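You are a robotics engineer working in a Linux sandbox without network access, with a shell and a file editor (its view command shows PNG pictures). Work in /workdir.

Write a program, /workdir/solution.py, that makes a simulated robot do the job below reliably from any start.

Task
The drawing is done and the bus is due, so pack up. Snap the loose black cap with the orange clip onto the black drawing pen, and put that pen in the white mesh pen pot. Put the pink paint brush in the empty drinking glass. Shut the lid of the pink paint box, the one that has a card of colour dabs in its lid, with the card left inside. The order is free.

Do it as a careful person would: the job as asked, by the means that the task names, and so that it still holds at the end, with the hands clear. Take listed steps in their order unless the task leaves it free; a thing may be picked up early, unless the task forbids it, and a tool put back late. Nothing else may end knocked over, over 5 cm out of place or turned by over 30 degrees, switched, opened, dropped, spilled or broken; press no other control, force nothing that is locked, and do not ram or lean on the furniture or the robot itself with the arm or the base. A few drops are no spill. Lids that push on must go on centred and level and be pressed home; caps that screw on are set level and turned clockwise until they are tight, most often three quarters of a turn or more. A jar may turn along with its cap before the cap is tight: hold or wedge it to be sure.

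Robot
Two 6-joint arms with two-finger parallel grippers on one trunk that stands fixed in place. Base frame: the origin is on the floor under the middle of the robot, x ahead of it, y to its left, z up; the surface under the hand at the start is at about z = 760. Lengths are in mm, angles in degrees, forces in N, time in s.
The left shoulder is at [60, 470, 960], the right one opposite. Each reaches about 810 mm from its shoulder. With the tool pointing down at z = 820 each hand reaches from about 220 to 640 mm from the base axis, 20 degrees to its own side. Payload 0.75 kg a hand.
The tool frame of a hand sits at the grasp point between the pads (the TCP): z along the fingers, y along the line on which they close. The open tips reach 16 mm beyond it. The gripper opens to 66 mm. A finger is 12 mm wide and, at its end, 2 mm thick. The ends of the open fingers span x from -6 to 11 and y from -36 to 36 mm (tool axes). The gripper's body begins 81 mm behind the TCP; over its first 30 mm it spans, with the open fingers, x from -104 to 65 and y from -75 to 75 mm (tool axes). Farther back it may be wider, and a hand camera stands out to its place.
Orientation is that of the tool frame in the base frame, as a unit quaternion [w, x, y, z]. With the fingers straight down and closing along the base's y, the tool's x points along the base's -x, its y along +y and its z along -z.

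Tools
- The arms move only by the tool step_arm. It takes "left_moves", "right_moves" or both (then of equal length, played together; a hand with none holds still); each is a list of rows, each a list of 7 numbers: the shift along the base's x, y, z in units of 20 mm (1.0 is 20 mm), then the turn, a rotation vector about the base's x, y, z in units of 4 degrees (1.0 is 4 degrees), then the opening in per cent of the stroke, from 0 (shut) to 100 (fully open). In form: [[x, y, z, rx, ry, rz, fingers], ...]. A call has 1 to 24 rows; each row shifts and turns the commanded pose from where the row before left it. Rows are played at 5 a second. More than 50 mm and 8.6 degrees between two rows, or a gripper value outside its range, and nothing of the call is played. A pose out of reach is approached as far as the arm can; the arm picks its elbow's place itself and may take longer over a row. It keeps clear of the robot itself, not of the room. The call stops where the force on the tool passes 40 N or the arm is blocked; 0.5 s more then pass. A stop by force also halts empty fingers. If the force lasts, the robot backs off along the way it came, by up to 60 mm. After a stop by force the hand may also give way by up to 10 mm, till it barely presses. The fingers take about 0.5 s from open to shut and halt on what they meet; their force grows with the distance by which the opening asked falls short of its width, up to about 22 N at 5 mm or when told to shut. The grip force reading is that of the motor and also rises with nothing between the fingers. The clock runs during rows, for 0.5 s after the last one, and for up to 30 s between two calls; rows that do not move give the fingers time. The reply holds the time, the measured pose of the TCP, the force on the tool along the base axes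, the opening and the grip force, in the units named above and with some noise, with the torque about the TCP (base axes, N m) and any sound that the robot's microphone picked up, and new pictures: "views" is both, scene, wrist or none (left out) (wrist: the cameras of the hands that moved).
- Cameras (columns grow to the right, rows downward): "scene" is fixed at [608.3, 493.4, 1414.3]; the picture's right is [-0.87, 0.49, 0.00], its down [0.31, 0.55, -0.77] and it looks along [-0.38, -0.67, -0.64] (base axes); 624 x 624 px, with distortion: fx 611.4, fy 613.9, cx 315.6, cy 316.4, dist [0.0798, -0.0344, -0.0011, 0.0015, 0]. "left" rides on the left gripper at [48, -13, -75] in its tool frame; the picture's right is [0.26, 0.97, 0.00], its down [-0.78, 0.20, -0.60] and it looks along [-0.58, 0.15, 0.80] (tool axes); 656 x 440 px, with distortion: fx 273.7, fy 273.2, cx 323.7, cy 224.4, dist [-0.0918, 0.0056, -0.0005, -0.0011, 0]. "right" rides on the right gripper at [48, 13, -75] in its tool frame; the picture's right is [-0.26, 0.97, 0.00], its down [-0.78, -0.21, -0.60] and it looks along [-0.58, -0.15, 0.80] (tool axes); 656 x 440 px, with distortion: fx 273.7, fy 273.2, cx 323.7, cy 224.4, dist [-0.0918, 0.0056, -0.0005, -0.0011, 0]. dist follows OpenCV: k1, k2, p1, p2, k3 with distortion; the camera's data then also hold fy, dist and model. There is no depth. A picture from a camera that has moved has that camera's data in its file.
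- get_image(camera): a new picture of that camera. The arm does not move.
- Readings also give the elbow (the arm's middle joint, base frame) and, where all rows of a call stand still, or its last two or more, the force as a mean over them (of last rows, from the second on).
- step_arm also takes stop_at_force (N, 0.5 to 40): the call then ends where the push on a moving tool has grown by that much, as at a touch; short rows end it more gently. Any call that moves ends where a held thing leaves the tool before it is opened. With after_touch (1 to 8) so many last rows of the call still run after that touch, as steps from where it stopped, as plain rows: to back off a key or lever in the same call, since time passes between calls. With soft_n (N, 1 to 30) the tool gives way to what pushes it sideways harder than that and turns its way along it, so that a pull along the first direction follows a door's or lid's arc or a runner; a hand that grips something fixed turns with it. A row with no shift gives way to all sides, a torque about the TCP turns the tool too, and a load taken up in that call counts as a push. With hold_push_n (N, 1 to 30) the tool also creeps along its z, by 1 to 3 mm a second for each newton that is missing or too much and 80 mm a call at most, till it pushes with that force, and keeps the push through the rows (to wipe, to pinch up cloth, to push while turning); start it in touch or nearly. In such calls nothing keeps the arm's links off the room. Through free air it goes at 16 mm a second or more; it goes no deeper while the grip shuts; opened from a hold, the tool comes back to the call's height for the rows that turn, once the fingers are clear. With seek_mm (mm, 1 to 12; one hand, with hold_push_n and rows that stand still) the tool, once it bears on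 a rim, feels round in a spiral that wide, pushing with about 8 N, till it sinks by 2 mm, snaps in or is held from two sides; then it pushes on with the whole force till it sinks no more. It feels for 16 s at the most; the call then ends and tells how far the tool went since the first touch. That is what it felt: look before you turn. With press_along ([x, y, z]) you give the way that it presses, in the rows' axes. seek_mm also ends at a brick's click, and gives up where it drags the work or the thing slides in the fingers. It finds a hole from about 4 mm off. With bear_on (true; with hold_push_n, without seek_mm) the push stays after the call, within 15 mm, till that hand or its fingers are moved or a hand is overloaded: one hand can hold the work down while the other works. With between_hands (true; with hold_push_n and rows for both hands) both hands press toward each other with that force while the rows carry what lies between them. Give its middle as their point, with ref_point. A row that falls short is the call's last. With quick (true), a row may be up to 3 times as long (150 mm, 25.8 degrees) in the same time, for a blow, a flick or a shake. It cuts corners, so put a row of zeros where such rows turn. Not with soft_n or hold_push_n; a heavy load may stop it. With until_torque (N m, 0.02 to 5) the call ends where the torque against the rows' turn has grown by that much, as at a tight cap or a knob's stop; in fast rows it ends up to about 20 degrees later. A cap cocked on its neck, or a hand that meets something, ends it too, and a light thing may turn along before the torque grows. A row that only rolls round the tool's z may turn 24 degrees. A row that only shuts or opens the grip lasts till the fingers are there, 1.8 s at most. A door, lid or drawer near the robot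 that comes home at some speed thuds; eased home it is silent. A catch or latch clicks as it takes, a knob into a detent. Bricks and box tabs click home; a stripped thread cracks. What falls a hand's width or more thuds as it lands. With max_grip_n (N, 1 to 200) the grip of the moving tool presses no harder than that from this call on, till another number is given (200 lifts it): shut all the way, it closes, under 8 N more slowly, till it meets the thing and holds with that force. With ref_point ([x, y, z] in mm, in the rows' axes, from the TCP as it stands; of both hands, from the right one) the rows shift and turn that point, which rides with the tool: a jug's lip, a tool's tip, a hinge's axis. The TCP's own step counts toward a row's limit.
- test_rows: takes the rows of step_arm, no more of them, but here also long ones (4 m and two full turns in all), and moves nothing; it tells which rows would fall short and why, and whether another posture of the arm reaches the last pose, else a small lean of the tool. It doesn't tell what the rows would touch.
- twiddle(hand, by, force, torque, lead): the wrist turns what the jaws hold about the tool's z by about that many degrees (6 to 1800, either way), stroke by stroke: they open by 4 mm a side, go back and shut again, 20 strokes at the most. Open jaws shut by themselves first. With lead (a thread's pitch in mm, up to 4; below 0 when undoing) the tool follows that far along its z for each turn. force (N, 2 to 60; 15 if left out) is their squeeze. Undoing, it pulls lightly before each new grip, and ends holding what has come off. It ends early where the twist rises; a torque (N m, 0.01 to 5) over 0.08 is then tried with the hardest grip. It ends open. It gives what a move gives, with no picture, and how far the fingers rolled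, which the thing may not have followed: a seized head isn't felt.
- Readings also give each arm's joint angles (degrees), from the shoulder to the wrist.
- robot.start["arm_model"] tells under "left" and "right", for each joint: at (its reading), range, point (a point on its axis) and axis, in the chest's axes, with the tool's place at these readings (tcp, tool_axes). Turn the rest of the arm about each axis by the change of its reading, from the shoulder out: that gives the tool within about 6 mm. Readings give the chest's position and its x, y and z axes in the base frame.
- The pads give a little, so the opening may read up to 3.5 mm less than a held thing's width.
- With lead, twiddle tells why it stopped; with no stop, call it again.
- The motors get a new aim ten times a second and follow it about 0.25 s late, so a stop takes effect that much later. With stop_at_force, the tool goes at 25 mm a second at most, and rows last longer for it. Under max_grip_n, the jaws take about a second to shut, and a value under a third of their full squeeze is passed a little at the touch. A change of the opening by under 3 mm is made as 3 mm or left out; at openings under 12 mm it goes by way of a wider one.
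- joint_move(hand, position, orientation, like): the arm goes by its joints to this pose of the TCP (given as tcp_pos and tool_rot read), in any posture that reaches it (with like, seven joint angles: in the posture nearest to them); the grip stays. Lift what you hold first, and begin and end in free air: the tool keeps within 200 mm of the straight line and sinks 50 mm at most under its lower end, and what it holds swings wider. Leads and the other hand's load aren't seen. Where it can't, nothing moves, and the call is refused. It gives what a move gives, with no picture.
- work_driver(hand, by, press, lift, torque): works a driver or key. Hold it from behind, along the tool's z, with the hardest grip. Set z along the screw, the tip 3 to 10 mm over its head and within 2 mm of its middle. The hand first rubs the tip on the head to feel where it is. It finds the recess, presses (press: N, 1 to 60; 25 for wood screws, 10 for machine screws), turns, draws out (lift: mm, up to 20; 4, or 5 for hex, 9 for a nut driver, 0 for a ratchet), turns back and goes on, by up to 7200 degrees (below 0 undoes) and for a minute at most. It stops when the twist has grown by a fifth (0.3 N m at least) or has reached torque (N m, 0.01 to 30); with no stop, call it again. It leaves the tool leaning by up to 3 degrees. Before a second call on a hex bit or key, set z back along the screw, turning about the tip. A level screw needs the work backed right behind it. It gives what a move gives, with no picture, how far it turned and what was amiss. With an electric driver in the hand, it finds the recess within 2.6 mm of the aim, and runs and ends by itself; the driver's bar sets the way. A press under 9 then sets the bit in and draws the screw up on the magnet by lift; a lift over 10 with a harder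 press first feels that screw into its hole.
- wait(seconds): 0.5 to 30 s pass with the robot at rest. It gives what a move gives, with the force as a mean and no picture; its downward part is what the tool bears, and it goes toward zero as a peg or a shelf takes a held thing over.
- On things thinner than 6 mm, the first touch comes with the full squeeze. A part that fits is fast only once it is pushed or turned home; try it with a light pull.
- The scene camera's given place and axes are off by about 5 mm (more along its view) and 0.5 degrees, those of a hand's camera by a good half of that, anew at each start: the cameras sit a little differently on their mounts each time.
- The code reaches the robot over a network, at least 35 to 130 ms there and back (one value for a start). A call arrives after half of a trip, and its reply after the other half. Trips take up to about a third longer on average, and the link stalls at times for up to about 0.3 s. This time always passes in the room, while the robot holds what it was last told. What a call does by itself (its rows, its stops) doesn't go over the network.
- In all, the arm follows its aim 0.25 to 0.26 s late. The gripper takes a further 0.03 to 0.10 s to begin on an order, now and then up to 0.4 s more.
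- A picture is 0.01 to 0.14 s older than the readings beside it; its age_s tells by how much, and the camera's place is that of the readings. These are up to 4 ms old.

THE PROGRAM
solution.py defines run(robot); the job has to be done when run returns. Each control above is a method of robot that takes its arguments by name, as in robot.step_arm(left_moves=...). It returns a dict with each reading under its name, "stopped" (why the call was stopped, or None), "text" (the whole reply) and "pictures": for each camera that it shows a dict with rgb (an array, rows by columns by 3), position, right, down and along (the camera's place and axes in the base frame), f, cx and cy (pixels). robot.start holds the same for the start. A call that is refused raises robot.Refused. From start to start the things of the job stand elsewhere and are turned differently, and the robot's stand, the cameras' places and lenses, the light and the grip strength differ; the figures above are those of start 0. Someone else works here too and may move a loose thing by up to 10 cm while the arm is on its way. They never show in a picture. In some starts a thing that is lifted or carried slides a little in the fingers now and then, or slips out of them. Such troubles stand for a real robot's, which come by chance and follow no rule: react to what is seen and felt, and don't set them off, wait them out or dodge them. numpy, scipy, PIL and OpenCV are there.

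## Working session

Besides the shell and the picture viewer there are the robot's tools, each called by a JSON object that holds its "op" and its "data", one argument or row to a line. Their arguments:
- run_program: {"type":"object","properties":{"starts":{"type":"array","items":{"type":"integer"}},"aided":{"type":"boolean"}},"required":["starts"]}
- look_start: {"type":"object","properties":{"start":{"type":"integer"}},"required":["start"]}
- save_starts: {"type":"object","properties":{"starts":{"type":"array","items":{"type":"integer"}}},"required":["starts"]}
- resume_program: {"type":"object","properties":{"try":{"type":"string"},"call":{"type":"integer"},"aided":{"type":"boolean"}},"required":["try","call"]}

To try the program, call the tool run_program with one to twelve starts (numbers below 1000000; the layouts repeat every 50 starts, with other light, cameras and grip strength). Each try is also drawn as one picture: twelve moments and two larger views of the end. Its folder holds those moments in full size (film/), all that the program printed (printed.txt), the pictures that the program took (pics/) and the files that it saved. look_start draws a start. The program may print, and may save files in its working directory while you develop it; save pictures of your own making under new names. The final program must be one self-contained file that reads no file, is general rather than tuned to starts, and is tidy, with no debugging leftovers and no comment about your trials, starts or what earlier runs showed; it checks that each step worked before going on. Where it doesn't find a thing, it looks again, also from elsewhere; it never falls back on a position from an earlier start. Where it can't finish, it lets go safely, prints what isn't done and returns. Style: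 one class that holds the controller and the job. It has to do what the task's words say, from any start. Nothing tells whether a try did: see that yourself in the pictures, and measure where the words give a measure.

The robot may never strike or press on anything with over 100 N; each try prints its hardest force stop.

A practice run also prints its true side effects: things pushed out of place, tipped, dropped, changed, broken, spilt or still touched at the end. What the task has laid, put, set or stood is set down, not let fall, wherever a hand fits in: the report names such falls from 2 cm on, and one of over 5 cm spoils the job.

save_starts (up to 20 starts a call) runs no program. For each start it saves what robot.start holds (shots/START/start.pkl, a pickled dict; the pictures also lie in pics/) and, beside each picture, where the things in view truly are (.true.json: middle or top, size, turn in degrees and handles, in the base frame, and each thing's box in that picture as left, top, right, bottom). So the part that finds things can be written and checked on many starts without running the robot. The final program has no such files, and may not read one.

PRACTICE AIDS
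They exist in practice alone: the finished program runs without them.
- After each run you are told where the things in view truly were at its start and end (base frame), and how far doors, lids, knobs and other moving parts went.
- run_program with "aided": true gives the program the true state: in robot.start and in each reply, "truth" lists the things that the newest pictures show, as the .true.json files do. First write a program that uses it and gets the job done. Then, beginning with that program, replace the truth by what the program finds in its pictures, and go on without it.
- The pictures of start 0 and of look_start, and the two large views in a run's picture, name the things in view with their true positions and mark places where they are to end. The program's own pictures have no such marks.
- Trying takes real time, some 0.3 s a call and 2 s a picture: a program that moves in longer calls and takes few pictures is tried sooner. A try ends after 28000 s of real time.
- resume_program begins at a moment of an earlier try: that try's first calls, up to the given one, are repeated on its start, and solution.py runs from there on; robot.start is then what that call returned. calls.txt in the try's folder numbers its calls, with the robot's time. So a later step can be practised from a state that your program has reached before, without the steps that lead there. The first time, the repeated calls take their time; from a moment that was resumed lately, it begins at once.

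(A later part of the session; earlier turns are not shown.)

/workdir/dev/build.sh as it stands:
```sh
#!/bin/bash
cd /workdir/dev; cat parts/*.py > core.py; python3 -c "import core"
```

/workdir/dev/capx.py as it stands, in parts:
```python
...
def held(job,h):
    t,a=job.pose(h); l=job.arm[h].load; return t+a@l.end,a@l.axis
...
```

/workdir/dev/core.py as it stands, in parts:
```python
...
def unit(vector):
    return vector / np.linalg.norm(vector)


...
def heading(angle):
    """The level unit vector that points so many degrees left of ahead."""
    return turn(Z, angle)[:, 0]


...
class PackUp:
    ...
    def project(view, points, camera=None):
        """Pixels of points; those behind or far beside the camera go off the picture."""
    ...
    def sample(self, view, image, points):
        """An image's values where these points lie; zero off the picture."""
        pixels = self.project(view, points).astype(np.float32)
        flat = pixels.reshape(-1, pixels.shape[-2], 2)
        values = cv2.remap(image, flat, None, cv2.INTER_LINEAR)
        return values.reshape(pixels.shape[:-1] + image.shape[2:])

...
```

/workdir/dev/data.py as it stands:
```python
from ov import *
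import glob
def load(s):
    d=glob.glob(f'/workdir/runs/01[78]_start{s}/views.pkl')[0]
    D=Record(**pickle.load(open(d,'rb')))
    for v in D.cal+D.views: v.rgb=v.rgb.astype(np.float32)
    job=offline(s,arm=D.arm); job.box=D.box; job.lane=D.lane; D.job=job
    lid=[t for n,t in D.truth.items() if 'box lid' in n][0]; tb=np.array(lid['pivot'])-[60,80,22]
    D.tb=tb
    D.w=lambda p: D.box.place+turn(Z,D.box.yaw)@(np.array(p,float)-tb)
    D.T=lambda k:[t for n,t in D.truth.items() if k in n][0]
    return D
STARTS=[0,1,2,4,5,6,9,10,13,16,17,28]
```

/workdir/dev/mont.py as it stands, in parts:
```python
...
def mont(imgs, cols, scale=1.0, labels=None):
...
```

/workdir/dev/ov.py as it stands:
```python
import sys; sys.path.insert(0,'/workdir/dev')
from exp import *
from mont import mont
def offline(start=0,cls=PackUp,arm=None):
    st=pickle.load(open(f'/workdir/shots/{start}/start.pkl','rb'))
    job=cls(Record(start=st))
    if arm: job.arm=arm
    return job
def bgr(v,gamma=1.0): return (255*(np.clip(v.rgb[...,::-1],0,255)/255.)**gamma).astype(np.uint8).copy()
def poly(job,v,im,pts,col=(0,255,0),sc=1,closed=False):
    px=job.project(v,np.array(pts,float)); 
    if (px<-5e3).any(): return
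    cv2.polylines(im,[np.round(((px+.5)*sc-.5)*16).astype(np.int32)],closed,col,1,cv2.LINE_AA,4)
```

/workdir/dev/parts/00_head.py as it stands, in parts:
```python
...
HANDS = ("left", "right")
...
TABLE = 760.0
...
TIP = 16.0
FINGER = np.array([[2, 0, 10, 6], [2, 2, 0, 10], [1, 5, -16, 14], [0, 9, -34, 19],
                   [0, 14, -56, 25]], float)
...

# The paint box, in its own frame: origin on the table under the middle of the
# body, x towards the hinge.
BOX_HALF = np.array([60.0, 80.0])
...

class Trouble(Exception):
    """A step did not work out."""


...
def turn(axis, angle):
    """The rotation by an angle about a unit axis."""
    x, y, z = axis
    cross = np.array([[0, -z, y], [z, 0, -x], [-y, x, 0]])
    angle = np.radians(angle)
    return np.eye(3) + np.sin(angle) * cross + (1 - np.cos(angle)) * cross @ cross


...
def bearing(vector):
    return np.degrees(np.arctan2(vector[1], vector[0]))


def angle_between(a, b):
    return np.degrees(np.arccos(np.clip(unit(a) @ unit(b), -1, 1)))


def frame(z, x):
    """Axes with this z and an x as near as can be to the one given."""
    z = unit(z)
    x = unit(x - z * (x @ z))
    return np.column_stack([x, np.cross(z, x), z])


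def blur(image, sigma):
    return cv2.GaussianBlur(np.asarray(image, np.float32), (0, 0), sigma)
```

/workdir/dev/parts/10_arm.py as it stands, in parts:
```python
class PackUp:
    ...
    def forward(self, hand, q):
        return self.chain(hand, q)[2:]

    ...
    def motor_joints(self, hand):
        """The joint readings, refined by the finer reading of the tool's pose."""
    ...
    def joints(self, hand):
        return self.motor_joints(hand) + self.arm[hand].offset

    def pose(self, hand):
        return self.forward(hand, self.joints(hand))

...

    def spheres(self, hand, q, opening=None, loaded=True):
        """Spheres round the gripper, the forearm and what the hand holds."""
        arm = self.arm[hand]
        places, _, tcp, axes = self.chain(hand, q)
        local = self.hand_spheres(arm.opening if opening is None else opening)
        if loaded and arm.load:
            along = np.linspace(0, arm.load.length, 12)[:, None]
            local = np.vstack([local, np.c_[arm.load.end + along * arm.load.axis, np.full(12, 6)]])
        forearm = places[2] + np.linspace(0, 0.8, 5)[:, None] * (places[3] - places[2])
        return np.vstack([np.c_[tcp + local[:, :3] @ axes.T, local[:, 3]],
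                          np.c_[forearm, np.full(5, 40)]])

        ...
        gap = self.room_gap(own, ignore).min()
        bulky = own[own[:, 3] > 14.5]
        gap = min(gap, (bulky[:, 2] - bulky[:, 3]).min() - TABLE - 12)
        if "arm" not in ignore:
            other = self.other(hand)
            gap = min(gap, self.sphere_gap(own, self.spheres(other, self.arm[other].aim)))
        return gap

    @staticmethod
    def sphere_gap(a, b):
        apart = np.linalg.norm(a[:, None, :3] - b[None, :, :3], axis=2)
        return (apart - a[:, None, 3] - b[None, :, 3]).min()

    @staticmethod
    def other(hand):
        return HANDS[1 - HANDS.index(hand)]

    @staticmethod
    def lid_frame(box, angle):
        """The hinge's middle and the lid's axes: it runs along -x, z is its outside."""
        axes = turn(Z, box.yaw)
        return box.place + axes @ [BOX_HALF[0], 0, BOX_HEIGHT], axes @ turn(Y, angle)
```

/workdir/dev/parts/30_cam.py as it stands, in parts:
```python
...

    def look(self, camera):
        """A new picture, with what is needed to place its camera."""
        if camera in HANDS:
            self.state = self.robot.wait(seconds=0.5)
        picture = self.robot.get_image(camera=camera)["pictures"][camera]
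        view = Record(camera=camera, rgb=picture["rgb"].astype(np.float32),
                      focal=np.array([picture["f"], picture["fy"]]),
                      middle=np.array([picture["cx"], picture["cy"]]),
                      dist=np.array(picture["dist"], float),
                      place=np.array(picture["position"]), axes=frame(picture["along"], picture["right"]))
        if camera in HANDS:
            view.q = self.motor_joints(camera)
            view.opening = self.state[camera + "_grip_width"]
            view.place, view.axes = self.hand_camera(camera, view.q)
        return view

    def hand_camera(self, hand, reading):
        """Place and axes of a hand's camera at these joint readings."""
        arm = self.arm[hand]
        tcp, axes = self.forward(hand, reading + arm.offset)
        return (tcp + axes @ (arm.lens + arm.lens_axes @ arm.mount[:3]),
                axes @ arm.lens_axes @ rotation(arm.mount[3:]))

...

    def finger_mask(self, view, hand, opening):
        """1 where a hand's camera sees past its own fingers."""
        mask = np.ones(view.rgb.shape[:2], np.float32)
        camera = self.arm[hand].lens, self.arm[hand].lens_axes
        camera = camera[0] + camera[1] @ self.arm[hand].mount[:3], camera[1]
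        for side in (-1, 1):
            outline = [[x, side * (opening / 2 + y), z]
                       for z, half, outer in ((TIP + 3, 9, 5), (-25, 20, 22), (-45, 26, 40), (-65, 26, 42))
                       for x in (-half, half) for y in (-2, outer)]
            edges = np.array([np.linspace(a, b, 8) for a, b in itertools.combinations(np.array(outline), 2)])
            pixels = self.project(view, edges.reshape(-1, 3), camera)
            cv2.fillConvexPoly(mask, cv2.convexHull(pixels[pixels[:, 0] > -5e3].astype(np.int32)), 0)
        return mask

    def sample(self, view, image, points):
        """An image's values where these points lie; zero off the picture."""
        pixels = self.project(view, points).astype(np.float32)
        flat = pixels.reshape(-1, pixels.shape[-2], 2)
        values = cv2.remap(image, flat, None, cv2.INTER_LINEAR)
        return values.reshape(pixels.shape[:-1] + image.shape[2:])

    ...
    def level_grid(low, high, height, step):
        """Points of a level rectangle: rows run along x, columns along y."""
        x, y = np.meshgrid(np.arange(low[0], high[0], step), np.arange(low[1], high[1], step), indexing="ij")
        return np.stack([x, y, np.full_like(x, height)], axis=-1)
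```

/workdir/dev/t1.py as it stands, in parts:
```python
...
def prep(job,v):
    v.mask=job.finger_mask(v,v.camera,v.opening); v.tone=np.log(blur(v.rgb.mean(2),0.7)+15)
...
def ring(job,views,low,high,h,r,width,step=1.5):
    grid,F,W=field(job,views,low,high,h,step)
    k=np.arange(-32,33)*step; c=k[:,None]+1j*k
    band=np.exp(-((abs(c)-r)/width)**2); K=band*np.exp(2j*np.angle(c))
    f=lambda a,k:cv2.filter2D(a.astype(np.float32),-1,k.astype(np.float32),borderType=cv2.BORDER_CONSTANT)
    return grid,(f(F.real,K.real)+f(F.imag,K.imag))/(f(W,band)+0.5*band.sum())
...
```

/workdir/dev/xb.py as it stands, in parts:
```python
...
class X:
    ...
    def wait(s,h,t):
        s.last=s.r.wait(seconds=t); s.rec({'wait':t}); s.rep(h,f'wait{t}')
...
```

View /workdir/view/a.png

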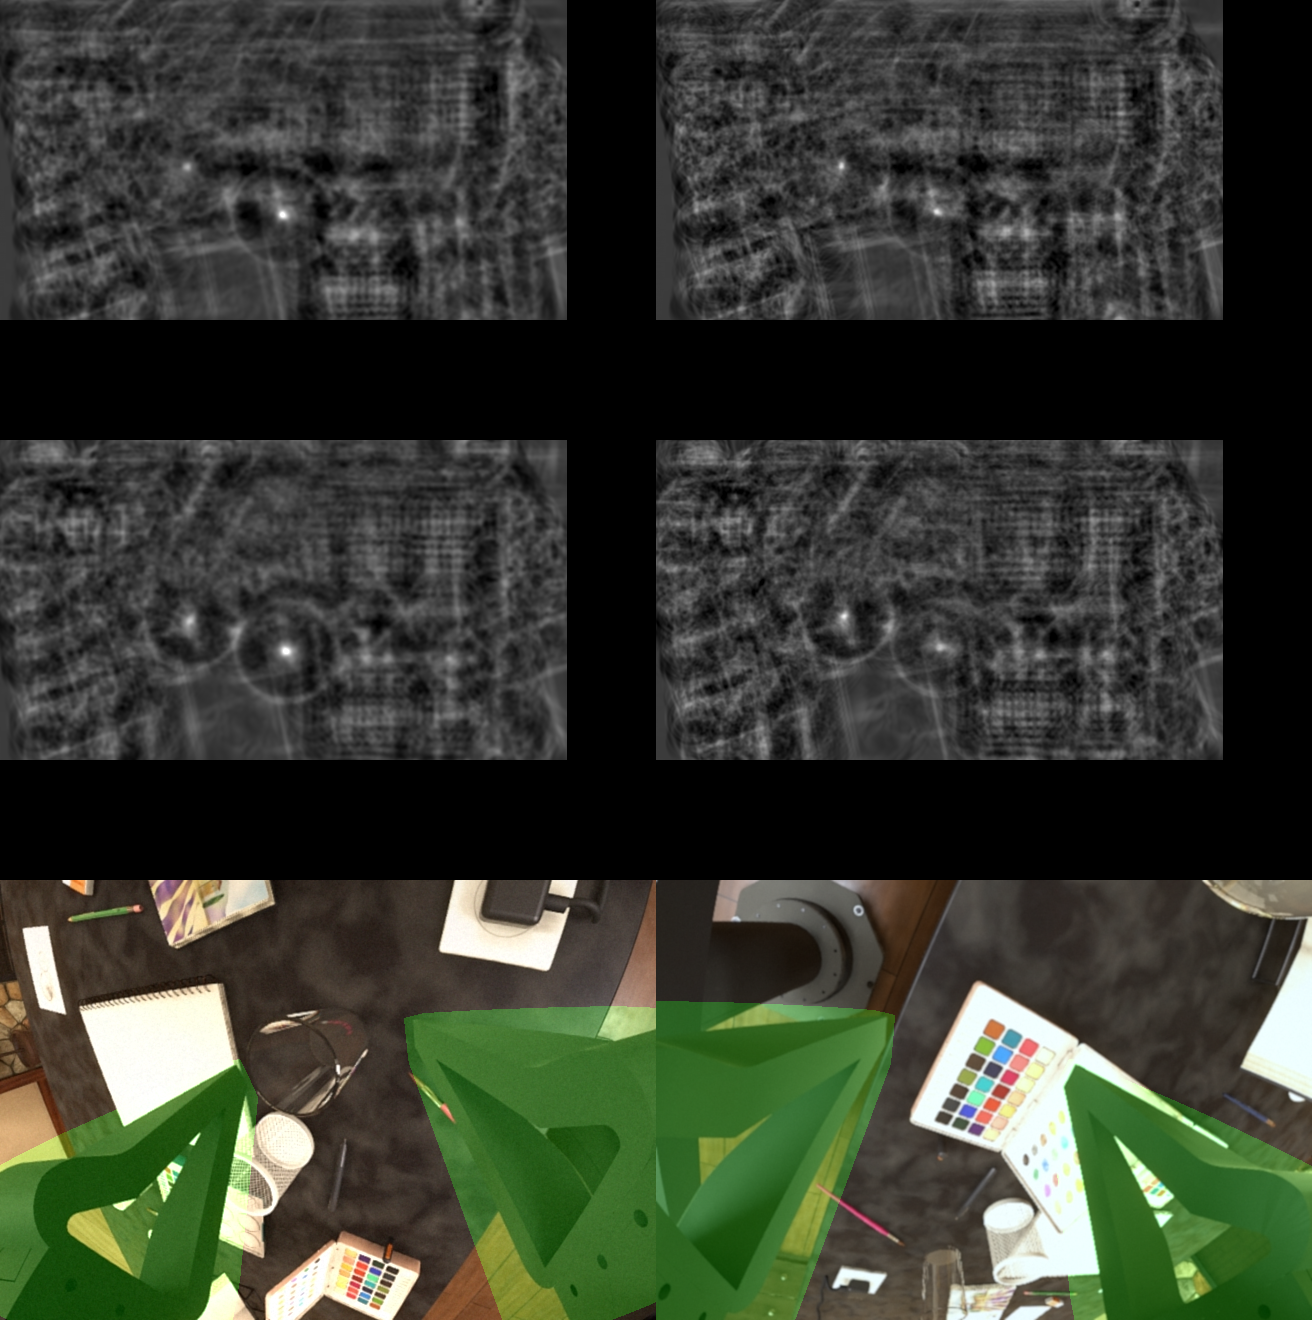

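```bash
cd /workdir/dev; cat > t2.py <<'E'
from t1 import *
Ds=[load(s) for s in STARTS]
for D in Ds:
    for v in D.views+D.cal: prep(D.job,v)
for k,hs,rs,w in (('pen pot',(852,855,858,861),(36,37.5,39,40.5),2.5),('drinking',(859,862,865,868),(34,35,36,37),1.5)):
  for h in hs:
    row=[]
    for r in rs:
        sc=[];er=[]
        for D in Ds:
            t=D.w(D.T(k)['centre']); grid,S=ring(D.job,D.views,t-60,t+60,h,r,w)
            i=np.unravel_index(S.argmax(),S.shape); sc.append(S[i]); er.append((grid[i]-t)[:2])
        row+=[r,round(np.mean(sc),3),np.median(er,0)]
    print(k,h,*row)
ims=[]
for D in Ds:
    job=D.job
    for k,sz in (('drawing pen',75),('pen cap',30)):
        t=D.w(D.T(k)['centre']); best=[]
        for v in D.views+D.cal:
            px=job.project(v,t[None])[0]
            m=job.sample(v,v.mask,t+np.array([[0,0,0],[0,60,0],[0,-60,0]])*(k!='pen cap')).min()
            if m>0.99: best.append((np.linalg.norm(t-v.place),px,v))
        d,px,v=min(best,key=lambda b:b[0]); n=int(sz*273/d*2.2)
        ims.append(cv2.resize(cv2.getRectSubPix(bgr(v,0.6),(n,n),tuple(px)),(260,260),interpolation=cv2.INTER_CUBIC))
cv2.imwrite('../view/a.png',mont(ims,6,1))
E
python3 t2.py
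```

```text
pen pot 852 36 0.39 [-1.5  -0.75] 37.5 0.448 [-1.5 -1.5] 39 0.479 [ 0.   -0.75] 40.5 0.483 [1.5 0. ]
pen pot 855 36 0.412 [-3.  -1.5] 37.5 0.472 [-1.5 -1.5] 39 0.505 [-0.75  0.  ] 40.5 0.486 [0. 0.]
pen pot 858 36 0.407 [-4.5 -1.5] 37.5 0.451 [-3.  -1.5] 39 0.468 [-2.25 -0.75] 40.5 0.43 [-1.5  0. ]
pen pot 861 36 0.364 [-5.25 -3.  ] 37.5 0.391 [-4.5  -2.25] 39 0.384 [-4.5 -1.5] 40.5 0.339 [-3.75 -1.5 ]
drinking 859 34 0.364 [1.5 0. ] 35 0.391 [1.5 0. ] 36 0.393 [ 1.5 -1.5] 37 0.365 [ 1.5 -1.5]
drinking 862 34 0.396 [0. 0.] 35 0.404 [0.75 0.  ] 36 0.396 [1.5 0. ] 37 0.361 [0.75 0.  ]
drinking 865 34 0.377 [-0.75  0.  ] 35 0.382 [0.75 0.  ] 36 0.358 [0. 0.] 37 0.313 [ 0.  -1.5]
drinking 868 34 0.316 [-0.75 -0.75] 35 0.314 [-0.75 -0.75] 36 0.291 [-0.75 -0.75] 37 0.251 [-1.5  -0.75]
```

View /workdir/view/a.png

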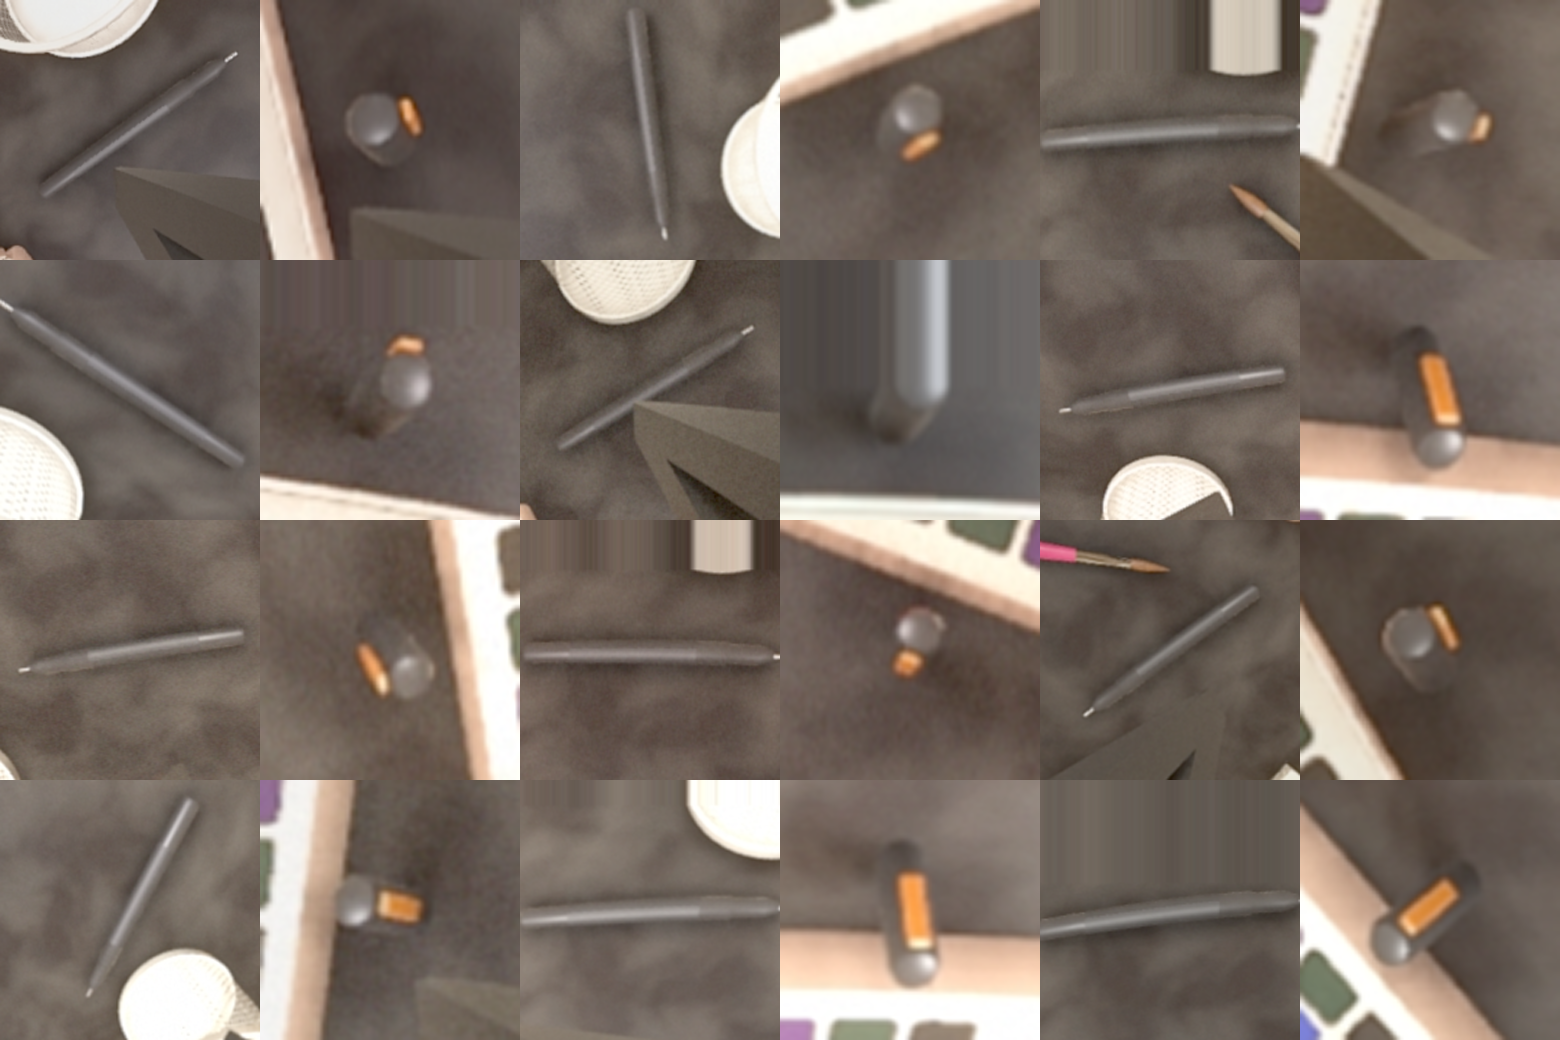

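```bash
cd /workdir/dev; cat > t3.py <<'E'
from t1 import *
ims=[]
for s in STARTS[:8]:
    D=load(s); job=D.job
    for v in D.views+D.cal: prep(job,v)
    for k,L in (('drawing pen',127),('round paint',190)):
        T_=D.T(k); t=D.w(T_['centre']); ax=heading(T_['yaw']+D.box.yaw+(90 if L==127 else 0))
        best=[]
        for v in D.views+D.cal:
            m=job.sample(v,v.mask,t+np.linspace(-.55,.55,9)[:,None]*L*ax).min()
            if m>0.99: best.append((np.linalg.norm(t-v.place),v))
        if not best: continue
        d,v=min(best,key=lambda b:b[0])
        ac=unit(np.cross(ax,t-v.place)); S=np.arange(-105,105,.25); U=np.arange(-10,10,.25)
        P=t+S[None,:,None]*ax+U[:,None,None]*ac
        im=job.sample(v,v.rgb,P); im=bgr(Record(rgb=im),0.6)
        for x in range(20,840,40): im[:6,x]=255
        im[:14,420]=255
        ims.append(im)
        if L==127: print(s,int(d),np.round(job.sample(v,v.rgb,P)[::4,300:540].mean((1,2))).astype(int))
        else: print('   pink',job.sample(v,v.rgb,t[None])[0])
    t=D.w(D.T('pen cap')['centre'])
    print('   orange',[tuple(job.sample(v,v.rgb,t[None]+[0,-7.5,3])[0].astype(int).tolist()) for v in D.views+D.cal if v.place[1]<t[1]-60 and job.sample(v,v.mask,t[None])[0]>.9][:4])
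cv2.imwrite('../view/a.png',mont(ims,2,1))
print(D.T('pen cap'),D.T('round paint'),D.T('drawing pen'),D.T('pen pot'))
E
python3 t3.py
```

```text
0 226 [30 27 24 22 24 30 32 38 43 47 63 87 90 73 52 38 34 35 36 37]
   pink [216.62  96.8  129.44]
   orange [(137, 65, 24), (125, 66, 34), (141, 67, 24), (86, 48, 30)]
1 249 [ 46  43  41  39  42  52  59  65  73  89 106 119 112  87  66  50  41  41  42  45]
   pink [246.62  79.62 121.12]
   orange [(145, 72, 29), (66, 31, 12), (186, 95, 39), (96, 48, 22)]
2 274 [ 44  41  39  37  36  43  50  54  63  77  91 102  95  72  53  39  29  27  29  31]
   pink [220.38 118.95 140.2 ]
   orange [(171, 88, 41), (153, 71, 18), (120, 60, 25), (102, 51, 27)]
4 272 [ 31  29  26  24  28  35  39  44  50  55  69  93 100  86  64  47  41  42  43  45]
   pink [255.    95.58 153.58]
   orange [(130, 70, 35), (81, 47, 30), (147, 76, 31), (172, 90, 39)]
5 258 [38 35 34 32 32 35 41 46 51 58 72 88 94 85 66 48 36 33 33 34]
   pink [245.    79.41 116.09]
   orange [(171, 87, 38), (176, 90, 42), (165, 76, 29), (156, 74, 25)]
6 237 [ 42  39  37  35  38  49  53  58  70  84  97 104  86  63  48  37  32  33  36  38]
   pink [184.05  60.23  87.31]
   orange [(169, 74, 15), (127, 61, 26), (139, 73, 37), (168, 89, 44)]
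9 240 [ 46  43  42  41  48  57  62  68  83  96 109 107  84  62  48  37  35  36  39  42]
   pink [255.    97.35 136.66]
   orange [(144, 65, 19), (149, 76, 34)]
10 266 [43 41 38 36 33 34 44 48 52 60 75 88 99 86 64 47 35 26 27 28]
   pink [254.18  84.76 125.1 ]
   orange [(158, 65, 15), (153, 62, 12), (189, 86, 31), (133, 62, 24)]
{'name': 'black pen cap', 'centre': [390.0, 129.0, 778.0], 'size': [13.0, 12.0, 37.0], 'yaw': -90.0, 'tilt': 0, 'foot_top_z': [760.0, 797.0]} {'name': 'round paint brush', 'centre': [351.0, -83.0, 763.0], 'size': [190.0, 8.0, 7.0], 'yaw': 44.0, 'tilt': 1, 'foot_top_z': [758.0, 768.0]} {'name': 'black drawing pen', 'centre': [480.0, 47.0, 765.0], 'size': [10.0, 10.0, 127.0], 'yaw': 0.0, 'tilt': 90, 'foot_top_z': [760.0, 770.0]} {'name': 'pen pot', 'centre': [560.0, 20.0, 809.0], 'size': [80.0, 80.0, 98.0], 'yaw': -90.0, 'tilt': 0, 'foot_top_z': [760.0, 858.0]}
```

View /workdir/view/a.png

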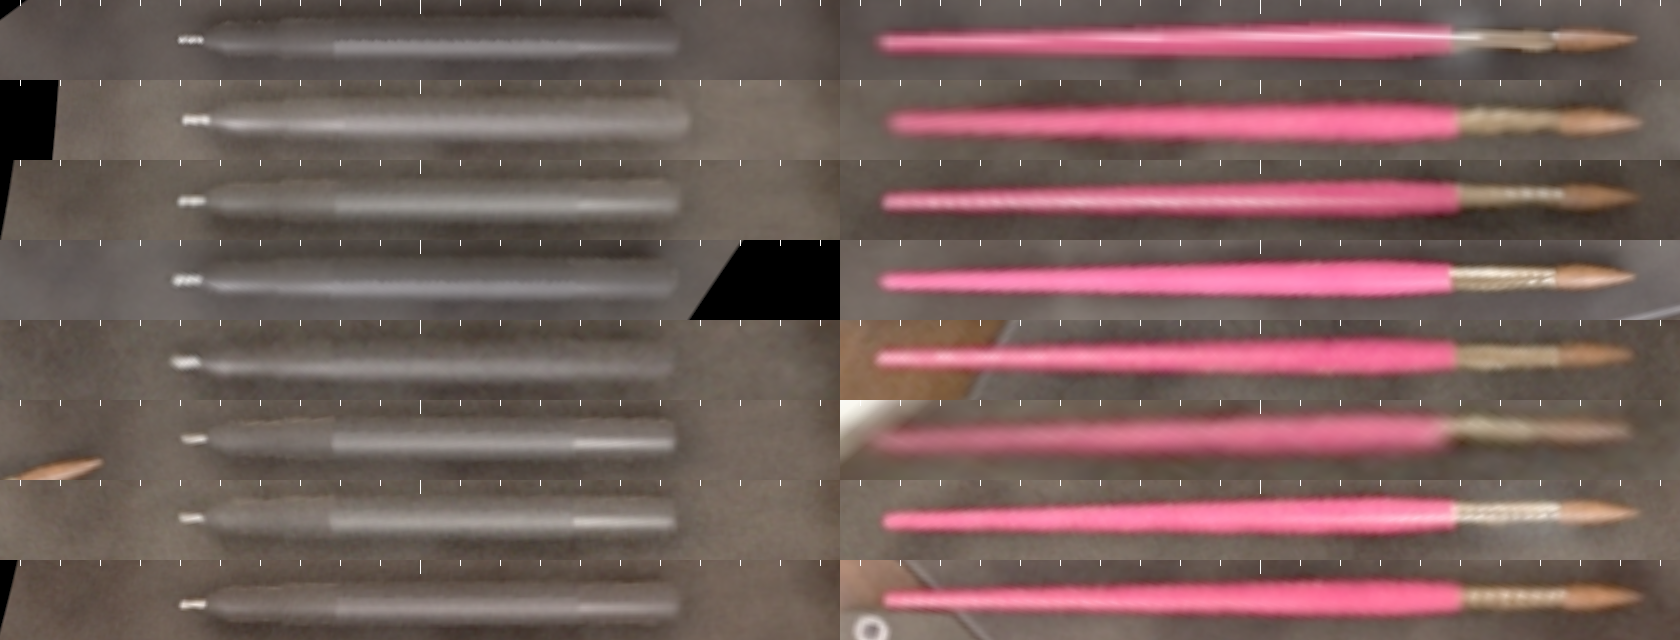

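```bash
cd /workdir/dev; python3 - <<'E'
p='parts/00_head.py'; s=open(p).read()
s=s.replace('''

class Trouble(Exception):''','''
# The pot and the glass: outer size, the rim's circle and half width, and the floor inside.
VESSELS = {"pot": Record(radius=41.0, height=98.0, rim=39.0, rim_height=95.0, band=2.5, floor=4.0),
           "glass": Record(radius=38.0, height=105.0, rim=35.0, rim_height=102.5, band=1.5, floor=12.0)}

# The slim things, each measured from one end: the pen from its nib, the cap from
# its mouth, the capped pen from the cap's top and the brush from the handle's tip.
# Each has radii along it, blunt ends, and a mark (colour, from, to, off the axis).
TONE, GLINT, ORANGE, PINK, PALE, SEEN = range(6)
RODS = {
    "pen": Record(length=127.0, radius=5.0, ends=[1], mark=(GLINT, 4, 8, 0),
                  profile=([12, 20, 40, 126], [2.8, 4.3, 4.9, 4.9])),
    "cap": Record(length=37.0, radius=6.0, ends=[0, 1], mark=(ORANGE, 12, 29, 6.8),
                  profile=([1, 34], [5.8, 5.8])),
    "capped pen": Record(length=136.5, radius=5.5, ends=[0, 1], mark=(ORANGE, 8, 25, 6.8),
                         profile=([3, 37, 38, 135], [5.8, 5.8, 4.7, 4.9])),
    "brush": Record(length=190.0, radius=3.8, ends=[0], mark=(PINK, 3, 141, 0),
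                    profile=([2, 120, 144, 180], [1.9, 4.0, 3.1, 2.4]))}


class Trouble(Exception):''')
open(p,'w').write(s)

p='parts/10_arm.py'; s=open(p).read()
s=s.replace('''            along = np.linspace(0, arm.load.length, 12)[:, None]
            local = np.vstack([local, np.c_[arm.load.end + along * arm.load.axis, np.full(12, 6)]])
''','''            local = np.vstack([local, self.rod_spheres(arm.load)])
''')
s=s.replace('''    def spheres(self, hand, q,''','''    @staticmethod
    def rod_spheres(rod):
        kind = RODS[rod.name]
        along = np.linspace(kind.radius, kind.length - kind.radius, 16)[:, None]
        return np.c_[rod.end + along * rod.axes[:, 2], np.full(16, kind.radius)]

    def spheres(self, hand, q,''')
open(p,'w').write(s)

p='parts/30_cam.py'; s=open(p).read()
a=s.index('    def finger_mask'); b=s.index('    def sample')
s=s[:a]+'''    def free_sight(self, view, shown=None):
        """1 where a view is not blocked by the arms or their loads, bar the load of the hand shown."""
        mask = np.ones(view.rgb.shape[:2], np.float32)
        circle = np.exp(2j * np.pi * np.arange(12) / 12)[:, None]

        def cover(points):
            pixels = self.project(view, points)
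            if (pixels[:, 0] > -5e3).any():
                cv2.fillConvexPoly(mask, cv2.convexHull(pixels[pixels[:, 0] > -5e3].astype(np.int32)), 0)

        for hand in HANDS:
            tcp, axes = self.pose(hand)
            half = self.state[hand + "_grip_width"] / 2
            corners = np.array([[x, half + y, z] for z, low, high, outer in FINGER_OUTLINE
                                for x in (low, high) for y in (-2, outer)])
            edges = np.vstack([np.linspace(a, b, 8) for a, b in itertools.combinations(corners, 2)])
            for side in (-1, 1):
                cover(tcp + (edges * [1, side, 1]) @ axes.T)
            spheres = self.spheres(hand, self.joints(hand), loaded=False)[2 * len(FINGER):] * (hand != view.camera)
            if self.arm[hand].load and hand != shown:
                spheres = np.vstack([spheres, self.rod_spheres(self.held(hand)) + [0, 0, 0, 3]])
            for sphere in spheres[spheres[:, 3] > 0]:
                across = frame(sphere[:3] - view.place, view.axes[:, 0])
                cover(sphere[:3] + 1.2 * sphere[3] * (circle.real * across[:, 0] + circle.imag * across[:, 1]))
        return mask

    @staticmethod
    def features(rgb, mask):
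        """Maps of what the things are told by, in the order of TONE to SEEN."""
        smooth = blur(rgb, 0.6) + 15
        red, green, blue = np.log(smooth).transpose(2, 0, 1)
        tone = np.log(smooth.mean(2))
        ground = cv2.morphologyEx(tone, cv2.MORPH_OPEN, np.ones((9, 9), np.uint8))
        glint = (tone - ground) * np.clip((4.9 - ground) / 0.4, 0, 1) - 2 * abs(red - blue - blur(red - blue, 6))
        orange = np.minimum(red - green, green - blue) / 0.3 - 1
        pink = np.minimum(red - green, 2 * (blue - green) + 0.4) / 0.4 - 0.7
        pale = (blue - 4.7) / 0.5
        return np.dstack([tone, *np.clip([glint, orange, pink, pale], 0, 1), mask]).astype(np.float32)

'''+s[b:]
s=s.replace('''    def look(self, camera):
        """A new picture, with what is needed to place its camera."""
        if camera in HANDS:
            self.state = self.robot.wait(seconds=0.5)
        picture = self.robot.get_image(camera=camera)["pictures"][camera]
        view = Record(camera=camera, rgb=picture["rgb"].astype(np.float32),
                      focal=np.array([picture["f"], picture["fy"]]),
                      middle=np.array([picture["cx"], picture["cy"]]),
                      dist=np.array(picture["dist"], float),
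                      place=np.array(picture["position"]), axes=frame(picture["along"], picture["right"]))
        if camera in HANDS:
            view.q = self.motor_joints(camera)
            view.opening = self.state[camera + "_grip_width"]
            view.place, view.axes = self.hand_camera(camera, view.q)
        return view
''','''    def look(self, hand, shown=None):
        """A new picture of a hand's camera, with the camera's place and the picture's features."""
        self.state = self.robot.wait(seconds=0.5)
        picture = self.robot.get_image(camera=hand)["pictures"][hand]
        view = Record(camera=hand, q=self.motor_joints(hand), rgb=picture["rgb"].astype(np.float32),
                      focal=np.array([picture["f"], picture["fy"]]),
                      middle=np.array([picture["cx"], picture["cy"]]),
                      dist=np.array(picture["dist"], float))
        view.place, view.axes = self.hand_camera(hand, view.q)
        view.maps = self.features(view.rgb, self.free_sight(view, shown))
        return view
''')
s=s.replace('''        flat = pixels.reshape(-1, pixels.shape[-2], 2)
        values = cv2.remap(image, flat, None, cv2.INTER_LINEAR)
''','''        values = cv2.remap(image, pixels.reshape(len(pixels), -1, 2), None, cv2.INTER_LINEAR)
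''')
open(p,'w').write(s)
p='parts/00_head.py'; s=open(p).read()
s=s.replace('''
# The paint box, in its own''','''# A finger's outline as cameras see it: z, least and greatest x, and thickness.
FINGER_OUTLINE = ((TIP + 1.5, -5.5, 10.5, 6), (-25, -19, 20, 25), (-45, -26, 26, 42), (-70, -26, 26, 44))

# The paint box, in its own''')
open(p,'w').write(s)
E
cat > parts/50_find.py <<'E'
    # ------------------------------------------------------ finding the things

    def from_above(self, views, low, high, height, step):
        """A level grid, and for each view its feature maps on that grid and their weights."""
        grid = self.level_grid(low, high, height, step)
        layers = []
        for view in views:
            maps = self.sample(view, view.maps, grid)
            seen = cv2.erode(maps[..., SEEN], np.ones((3, 3))) > 0.99
            layers.append((maps, seen * np.minimum(1, (200 / np.linalg.norm(grid - view.place, axis=2)) ** 2)))
        return grid, layers

    def work_area(self):
        return [self.lane.front - 100, self.lane.right], [self.lane.front + 350, self.lane.left]

    def locate_vessel(self, name, views, low, high):
        """Where views show a circle of edges at the height of a vessel's rim; None if nowhere."""
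        kind, step = VESSELS[name], 1.5
        grid, layers = self.from_above(views, np.subtract(low[:2], 45), np.add(high[:2], 45),
                                       TABLE + kind.rim_height, step)
        edges, pale, weights = 0, 0, 0
        for maps, weight in layers:
            along_x, along_y = np.gradient(maps[..., TONE], step)
            slope = along_x + 1j * along_y
            edges += weight * slope ** 2 / (abs(slope) ** 2 + 0.015 ** 2)
            pale += weight * maps[..., PALE]
            weights += weight
        offset = step * (np.arange(-32, 33)[:, None] + 1j * np.arange(-32, 33))
        band = np.exp(-((abs(offset) - kind.rim) / kind.band) ** 2)
        band /= band.sum()
        radial = band * np.exp(2j * np.angle(offset))

        def round_rim(image, kernel):
            return cv2.filter2D(image.astype(np.float32), -1, kernel, borderType=cv2.BORDER_CONSTANT)

        total = round_rim(weights, band) + 0.25
        score = (round_rim(edges.real, radial.real) + round_rim(edges.imag, radial.imag)) / total
        score -= blur(score, 8)
        white = round_rim(pale, band) / total
        score *= white > 0.4 if name == "pot" else 1
        if name == "glass" and "pot" in self.things:
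            score *= np.linalg.norm(grid[..., :2] - self.things["pot"].place[:2], axis=2) > 60
        best = np.unravel_index(score.argmax(), score.shape)
        return Record(place=np.r_[grid[best][:2], TABLE], radius=kind.radius, height=kind.height,
                      score=score[best], white=white[best])

    def rod_evidence(self, name, views, ends, axes):
        """How well the views bear out each pose of a slim thing: by its outline and by its mark.

        Each of the two comes as a sum and as the most that the sum could be.
        """
        kind = RODS[name]
        stations, radii = kind.profile
        along = np.linspace(stations[0], stations[-1], 3 * int(min(kind.length / 7, 14))).reshape(-1, 3)
        radius = np.interp(along, stations, radii)[..., None]
        axis = axes[:, None, None, :, 2]
        spine = ends[:, None, None] + along[..., None] * axis
        colour, first, last, stand_off = kind.mark
        marks = (ends[:, None] + np.linspace(first, last, 12)[:, None] * axes[:, None, :, 2]
                 + stand_off * axes[:, None, :, 0])
        sums = np.zeros((4, len(ends)))
        for view in views:
            sight = spine[:, len(along) // 2, None, :1] - view.place
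            distance = np.linalg.norm(sight, axis=-1, keepdims=True)
            sight /= distance
            across = np.cross(axis, sight)
            across /= np.linalg.norm(across, axis=-1, keepdims=True) + 1e-9
            upward = np.cross(sight, across)
            gap = np.maximum(1.2, 1.2 * distance / view.focal[0])
            pairs = [[spine + side * (radius + way * gap) * across for side in (-1, 1)] for way in (-1, 1)]
            bulge = kind.radius * abs((sight * axis).sum(-1, keepdims=True))
            for points, way in zip(pairs, (-1, 1)):
                points += [ends[:, None, None] + end * kind.length * axis
                           + (2 * end - 1) * (bulge + way * gap) * upward
                           + np.array([[-0.4], [0], [0.4]]) * radii[-end] * across for end in kind.ends]
            inner, outer = (self.sample(view, view.maps, np.concatenate(points, axis=1)) for points in pairs)
            weight = np.minimum(1, 200 / distance.ravel()) ** 2
            seen = np.minimum(inner, outer)[..., SEEN].min(-1) > 0.99
            seen = seen * np.r_[np.ones(2 * len(along)), np.full(len(kind.ends), 2)] * weight[:, None]
            contrast = abs((outer - inner)[..., TONE].mean(-1))
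            black = 1 if colour == PINK else 1 - inner[..., PALE].mean(-1)
            mark = self.sample(view, view.maps, marks)
            facing = np.clip(1.5 - stand_off / 3 * (sight[:, 0, 0] * axes[:, :, 0]).sum(1), 0, 1) * weight
            sums += [(seen * black * contrast / (contrast + 0.25)).sum(1), seen.sum(1),
                     facing * (mark[..., colour] * mark[..., SEEN]).mean(1), facing * mark[..., SEEN].mean(1)]
        return sums

    def rod_scores(self, name, views, ends, axes):
        outline, outline_most, mark, mark_most = self.rod_evidence(name, views, ends, axes)
        return outline / (outline_most + 3), mark / (mark_most + 0.15)

    def fit_rod(self, name, views, poses, start, spread, mark_weight=0.5):
        """Narrows down the values from which poses() makes a slim thing's end and axes."""
        middle, spread = np.array(start, float), np.array(spread, float)
        for _ in range(9):
            values = middle + spread * self.random.normal(size=(150, len(middle)))
            values[0] = middle
            outline, mark = self.rod_scores(name, views, *poses(values))
            best = values[np.argsort(-outline - mark_weight * mark)[:15]]
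            middle, spread = best.mean(0), 0.35 * spread + 0.8 * best.std(0)
        ends, axes = poses(middle[None])
        outline, mark = self.rod_scores(name, views, ends, axes)
        return Record(name=name, end=ends[0], axes=axes[0], outline=outline[0], mark=mark[0])

    def locate_rod(self, name, views, low, high):
        """Where views show a slim thing on the table, lying or (the cap) standing; None if nowhere."""
        kind = RODS[name]
        colour, first, last, stand_off = kind.mark
        anchor = np.array([stand_off, 0, (first + last) / 2])
        found = []
        for standing in (True, False) if name == "cap" else (False,):
            def poses(values):
                """From x and y of the mark's middle, the heading, and the roll about the thing's axis."""
                tilt = np.full(len(values), 0 if standing else 90)
                axes = Rotation.from_euler("ZYZ", np.c_[values[:, 2], tilt, values[:, 3]], degrees=True).as_matrix()
                ends = np.c_[values[:, :2] - (axes @ anchor)[:, :2],
                             np.full(len(values), TABLE + (0 if standing else kind.radius))]
                return ends, axes

            rolls = (100, 180, 260) if stand_off and not standing else (0,)
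            seeds = self.mark_spots(views, colour, low, high, TABLE + (anchor[2] if standing else kind.radius))
            tries = np.array([[*seed, yaw, roll] for seed in seeds for yaw in range(0, 360, 3) for roll in rolls])
            outline, mark = self.rod_scores(name, views, *poses(tries))
            for each, scores in sorted(zip(np.split(tries, len(seeds)), np.split(outline * (mark + 0.1), len(seeds))),
                                       key=lambda pair: -pair[1].max())[:3]:
                start = each[scores.argmax()]
                for way in (0, 180) if name == "brush" else (0,):
                    slide = np.arange(-60, 61, 4)[:, None] * (name == "brush")
                    slid = start + [0, 0, way, 0] + slide * np.r_[heading(start[2])[:2], 0, 0]
                    outline, mark = self.rod_scores(name, views, *poses(slid))
                    found.append(self.fit_rod(name, views, poses, slid[(outline * mark).argmax()],
                                              [2, 2, 15 if standing else 2, 25 * (len(rolls) > 1)]))
        return sorted(found, key=lambda rod: -rod.outline * rod.mark)

    def mark_spots(self, views, colour, low, high, height):
        """The places at this height where the views agree best on a small spot of a colour."""
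        grid, layers = self.from_above(views, low, high, height, 1.5)
        total = sum(weight for _, weight in layers) + 0.3
        spots = blur(sum(weight * maps[..., colour] for maps, weight in layers) / total, 1.2)
        spots -= 1.5 * blur(spots, 8)
        local = (grid - self.box.place) @ turn(Z, self.box.yaw)
        spots[(abs(local[..., :2]) < BOX_HALF).all(-1)] = -1
        seeds = []
        for _ in range(12):
            row, column = np.unravel_index(spots.argmax(), spots.shape)
            seeds.append(grid[row, column, :2])
            spots[max(row - 12, 0):row + 13, max(column - 12, 0):column + 13] = -1
        return seeds

E
./build.sh; cat >> data.py <<'E'
def prep(job,v):
    """offline: masks of own fingers only"""
    job.pose=lambda h: job.forward(v.camera,v.q+job.arm[v.camera].offset) if h==v.camera else (np.array([0,0,5000.]),np.eye(3))
    job.spheres=lambda *a,**k: np.zeros((12,4))
    job.state=dict(job.state); job.state[v.camera+'_grip_width']=v.opening
    v.maps=job.features(v.rgb,job.free_sight(v)); del job.pose, job.spheres
def true_rod(D,name):
    k={'pen':'drawing pen','cap':'pen cap','brush':'round paint'}[name]; T_=D.T(k); c=D.w(T_['centre'])
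    ax=Z if name=='cap' else heading(T_['yaw']+D.box.yaw+(90 if name=='pen' else 0))
    return c-ax*RODS[name].length/2,ax
E
cat > t4.py <<'E'
from data import *
for s in STARTS:
    D=load(s); job=D.job; t0=time.time()
    for v in D.views: prep(job,v)
    out=[]
    for n,k in (('pot','pen pot'),('glass','drinking')):
        r=job.things[n]=job.locate_vessel(n,D.views,*job.work_area()); out+=[n,(r.place-D.w(D.T(k)['centre']))[:2],'%.2f %.2f'%(r.score,r.white)]
    print(s,*out,'%.1f'%(time.time()-t0))
    for n in ('pen','cap','brush'):
        t0=time.time(); F=job.locate_rod(n,D.views,*job.work_area()); e,a=true_rod(D,n); r=F[0]
        o=[f for f in F if np.linalg.norm(f.end-r.end)>15]
        print('   ',n,r.end-e,'%.1f  %.2f %.2f'%(angle_between(r.axes[:,2],a),r.outline,r.mark),'next %.2f %.2f'%(o[0].outline,o[0].mark) if o else '','t %.1f'%(time.time()-t0), round(bearing(r.axes[:,0])) if n=='cap' else '')
E
python3 t4.py
```

```text
0 pot [-1.87  0.13] 0.42 0.72 glass [0.64 0.63] 0.37 0.04 0.8
    pen [-102.89  -49.5     0.  ] 158.0  0.45 0.69 next 0.51 0.61 t 1.0 
    cap [0.15 1.55 0.5 ] 0.0  0.42 0.89 next 0.30 0.49 t 1.4 -88
    brush [ 1.27 -0.91  0.8 ] 0.2  0.67 0.92 next 0.64 0.80 t 1.5 
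1 pot [-1.4  -1.03] 0.38 0.74 glass [ 1.05 -0.01] 0.35 0.06 0.8
    pen [-0.1 -0.1  0. ] 0.3  0.47 0.49 next 0.37 0.52 t 1.0 
    cap [-0.34  0.58  0.5 ] 0.0  0.38 0.69 next 0.23 0.58 t 1.3 -88
    brush [-0.84  0.33  0.8 ] 0.2  0.59 0.91 next 0.53 0.79 t 1.5 
2 pot [-0.1  -0.39] 0.43 0.81 glass [1.88 1.02] 0.38 0.16 0.7
    pen [-35.26  19.42   0.  ] 142.6  0.44 0.76 next 0.44 0.74 t 1.0 
    cap [0.6  0.35 0.5 ] 0.0  0.42 0.64 next 0.25 0.35 t 1.4 -83
    brush [1.71 0.69 0.8 ] 0.1  0.64 0.87 next 0.51 0.82 t 1.6 
4 pot [-0.76 -1.2 ] 0.42 0.86 glass [ 1.09 -1.63] 0.37 0.08 0.8
    pen [-149.43  -64.49    0.  ] 11.3  0.45 0.61 next 0.41 0.63 t 1.0 
    cap [0.44 1.83 0.5 ] 0.0  0.43 0.75 next 0.27 0.45 t 1.4 -94
    brush [-0.28  1.14  0.8 ] 0.4  0.65 0.90 next 0.56 0.77 t 1.5 
5 pot [-2.01 -1.01] 0.42 0.77 glass [-1.51 -1.  ] 0.37 0.13 0.7
    pen [-160.75  -28.6     0.  ] 121.9  0.46 0.67 next 0.46 0.65 t 1.0 
    cap [-0.11  0.79  0.5 ] 0.0  0.41 0.86 next 0.29 0.40 t 1.4 -87
    brush [0.24 0.35 0.8 ] 0.5  0.63 0.84 next 0.57 0.73 t 1.6 
6 pot [-1.71 -1.59] 0.39 0.75 glass [-0.91  0.78] 0.34 0.07 0.7
    pen [ -44.09 -132.84    0.  ] 18.0  0.40 0.76 next 0.42 0.66 t 1.0 
    cap [-1.71 -0.09  0.5 ] 0.0  0.38 0.83 next 0.35 0.41 t 1.5 -65
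    brush [-0.18  0.04  0.8 ] 0.4  0.64 0.86 next 0.50 0.77 t 1.6 
9 pot [ 0.93 -1.09] 0.49 0.77 glass [1.79 0.23] 0.38 0.05 0.8
    pen [-112.31   84.32    0.  ] 175.9  0.45 0.70 next 0.49 0.58 t 1.1 
    cap [0.48 1.21 0.5 ] 0.0  0.39 0.67 next 0.41 0.45 t 1.4 -86
    brush [0.98 0.32 0.8 ] 0.4  0.66 0.91 next 0.62 0.75 t 1.6 
10 pot [-1.53 -0.64] 0.44 0.79 glass [-0.22  0.24] 0.33 0.05 0.8
    pen [-71.23 -12.12   0.  ] 133.0  0.48 0.71 next 0.46 0.70 t 1.0 
    cap [0.03 1.04 0.5 ] 0.0  0.39 0.58 next 0.24 0.41 t 1.4 -79
    brush [1.64 0.05 0.8 ] 0.1  0.67 0.86 next 0.58 0.70 t 1.5 
13 pot [-1.94 -2.47] 0.45 0.80 glass [ 0.58 -1.48] 0.36 0.04 0.6
    pen [-48.39  75.74   0.  ] 136.1  0.50 0.80 next 0.50 0.69 t 0.9 
    cap [0.77 0.65 0.5 ] 0.0  0.36 0.76 next 0.24 0.42 t 1.3 -83
    brush [-0.04  1.17  0.8 ] 0.6  0.69 0.86 next 0.51 0.88 t 1.6 
16 pot [3.26 0.4 ] 0.40 0.79 glass [2.76 0.34] 0.29 0.05 0.7
    pen [ -42.83 -146.71    0.  ] 59.2  0.45 0.77 next 0.45 0.67 t 1.0 
    cap [ 1.9  -0.38  0.5 ] 0.0  0.33 0.36 next 0.23 0.33 t 1.3 -91
    brush [ 2.23 -2.15  0.8 ] 0.5  0.62 0.79 next 0.48 0.80 t 1.6 
17 pot [0.21 0.4 ] 0.34 0.87 glass [-1.75  1.44] 0.38 0.07 0.6
    pen [ -1.54 128.38   0.  ] 179.8  0.38 0.53 next 0.43 0.45 t 1.0 
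    cap [0.41 0.29 0.5 ] 0.0  0.34 0.52 next 0.27 0.50 t 1.3 -98
    brush [-1.49 -0.18  0.8 ] 0.4  0.62 0.92 next 0.56 0.74 t 1.5 
28 pot [ 0.63 -0.35] 0.48 0.74 glass [5.62 0.71] 0.34 0.05 0.6
    pen [ 1.84 -0.97  0.  ] 0.5  0.51 0.58 next 0.41 0.56 t 1.0 
    cap [1.54 1.06 0.5 ] 0.0  0.41 0.46 next 0.28 0.47 t 1.4 -86
    brush [2.87 0.75 0.8 ] 0.1  0.62 0.82 next 0.54 0.82 t 1.7 
```

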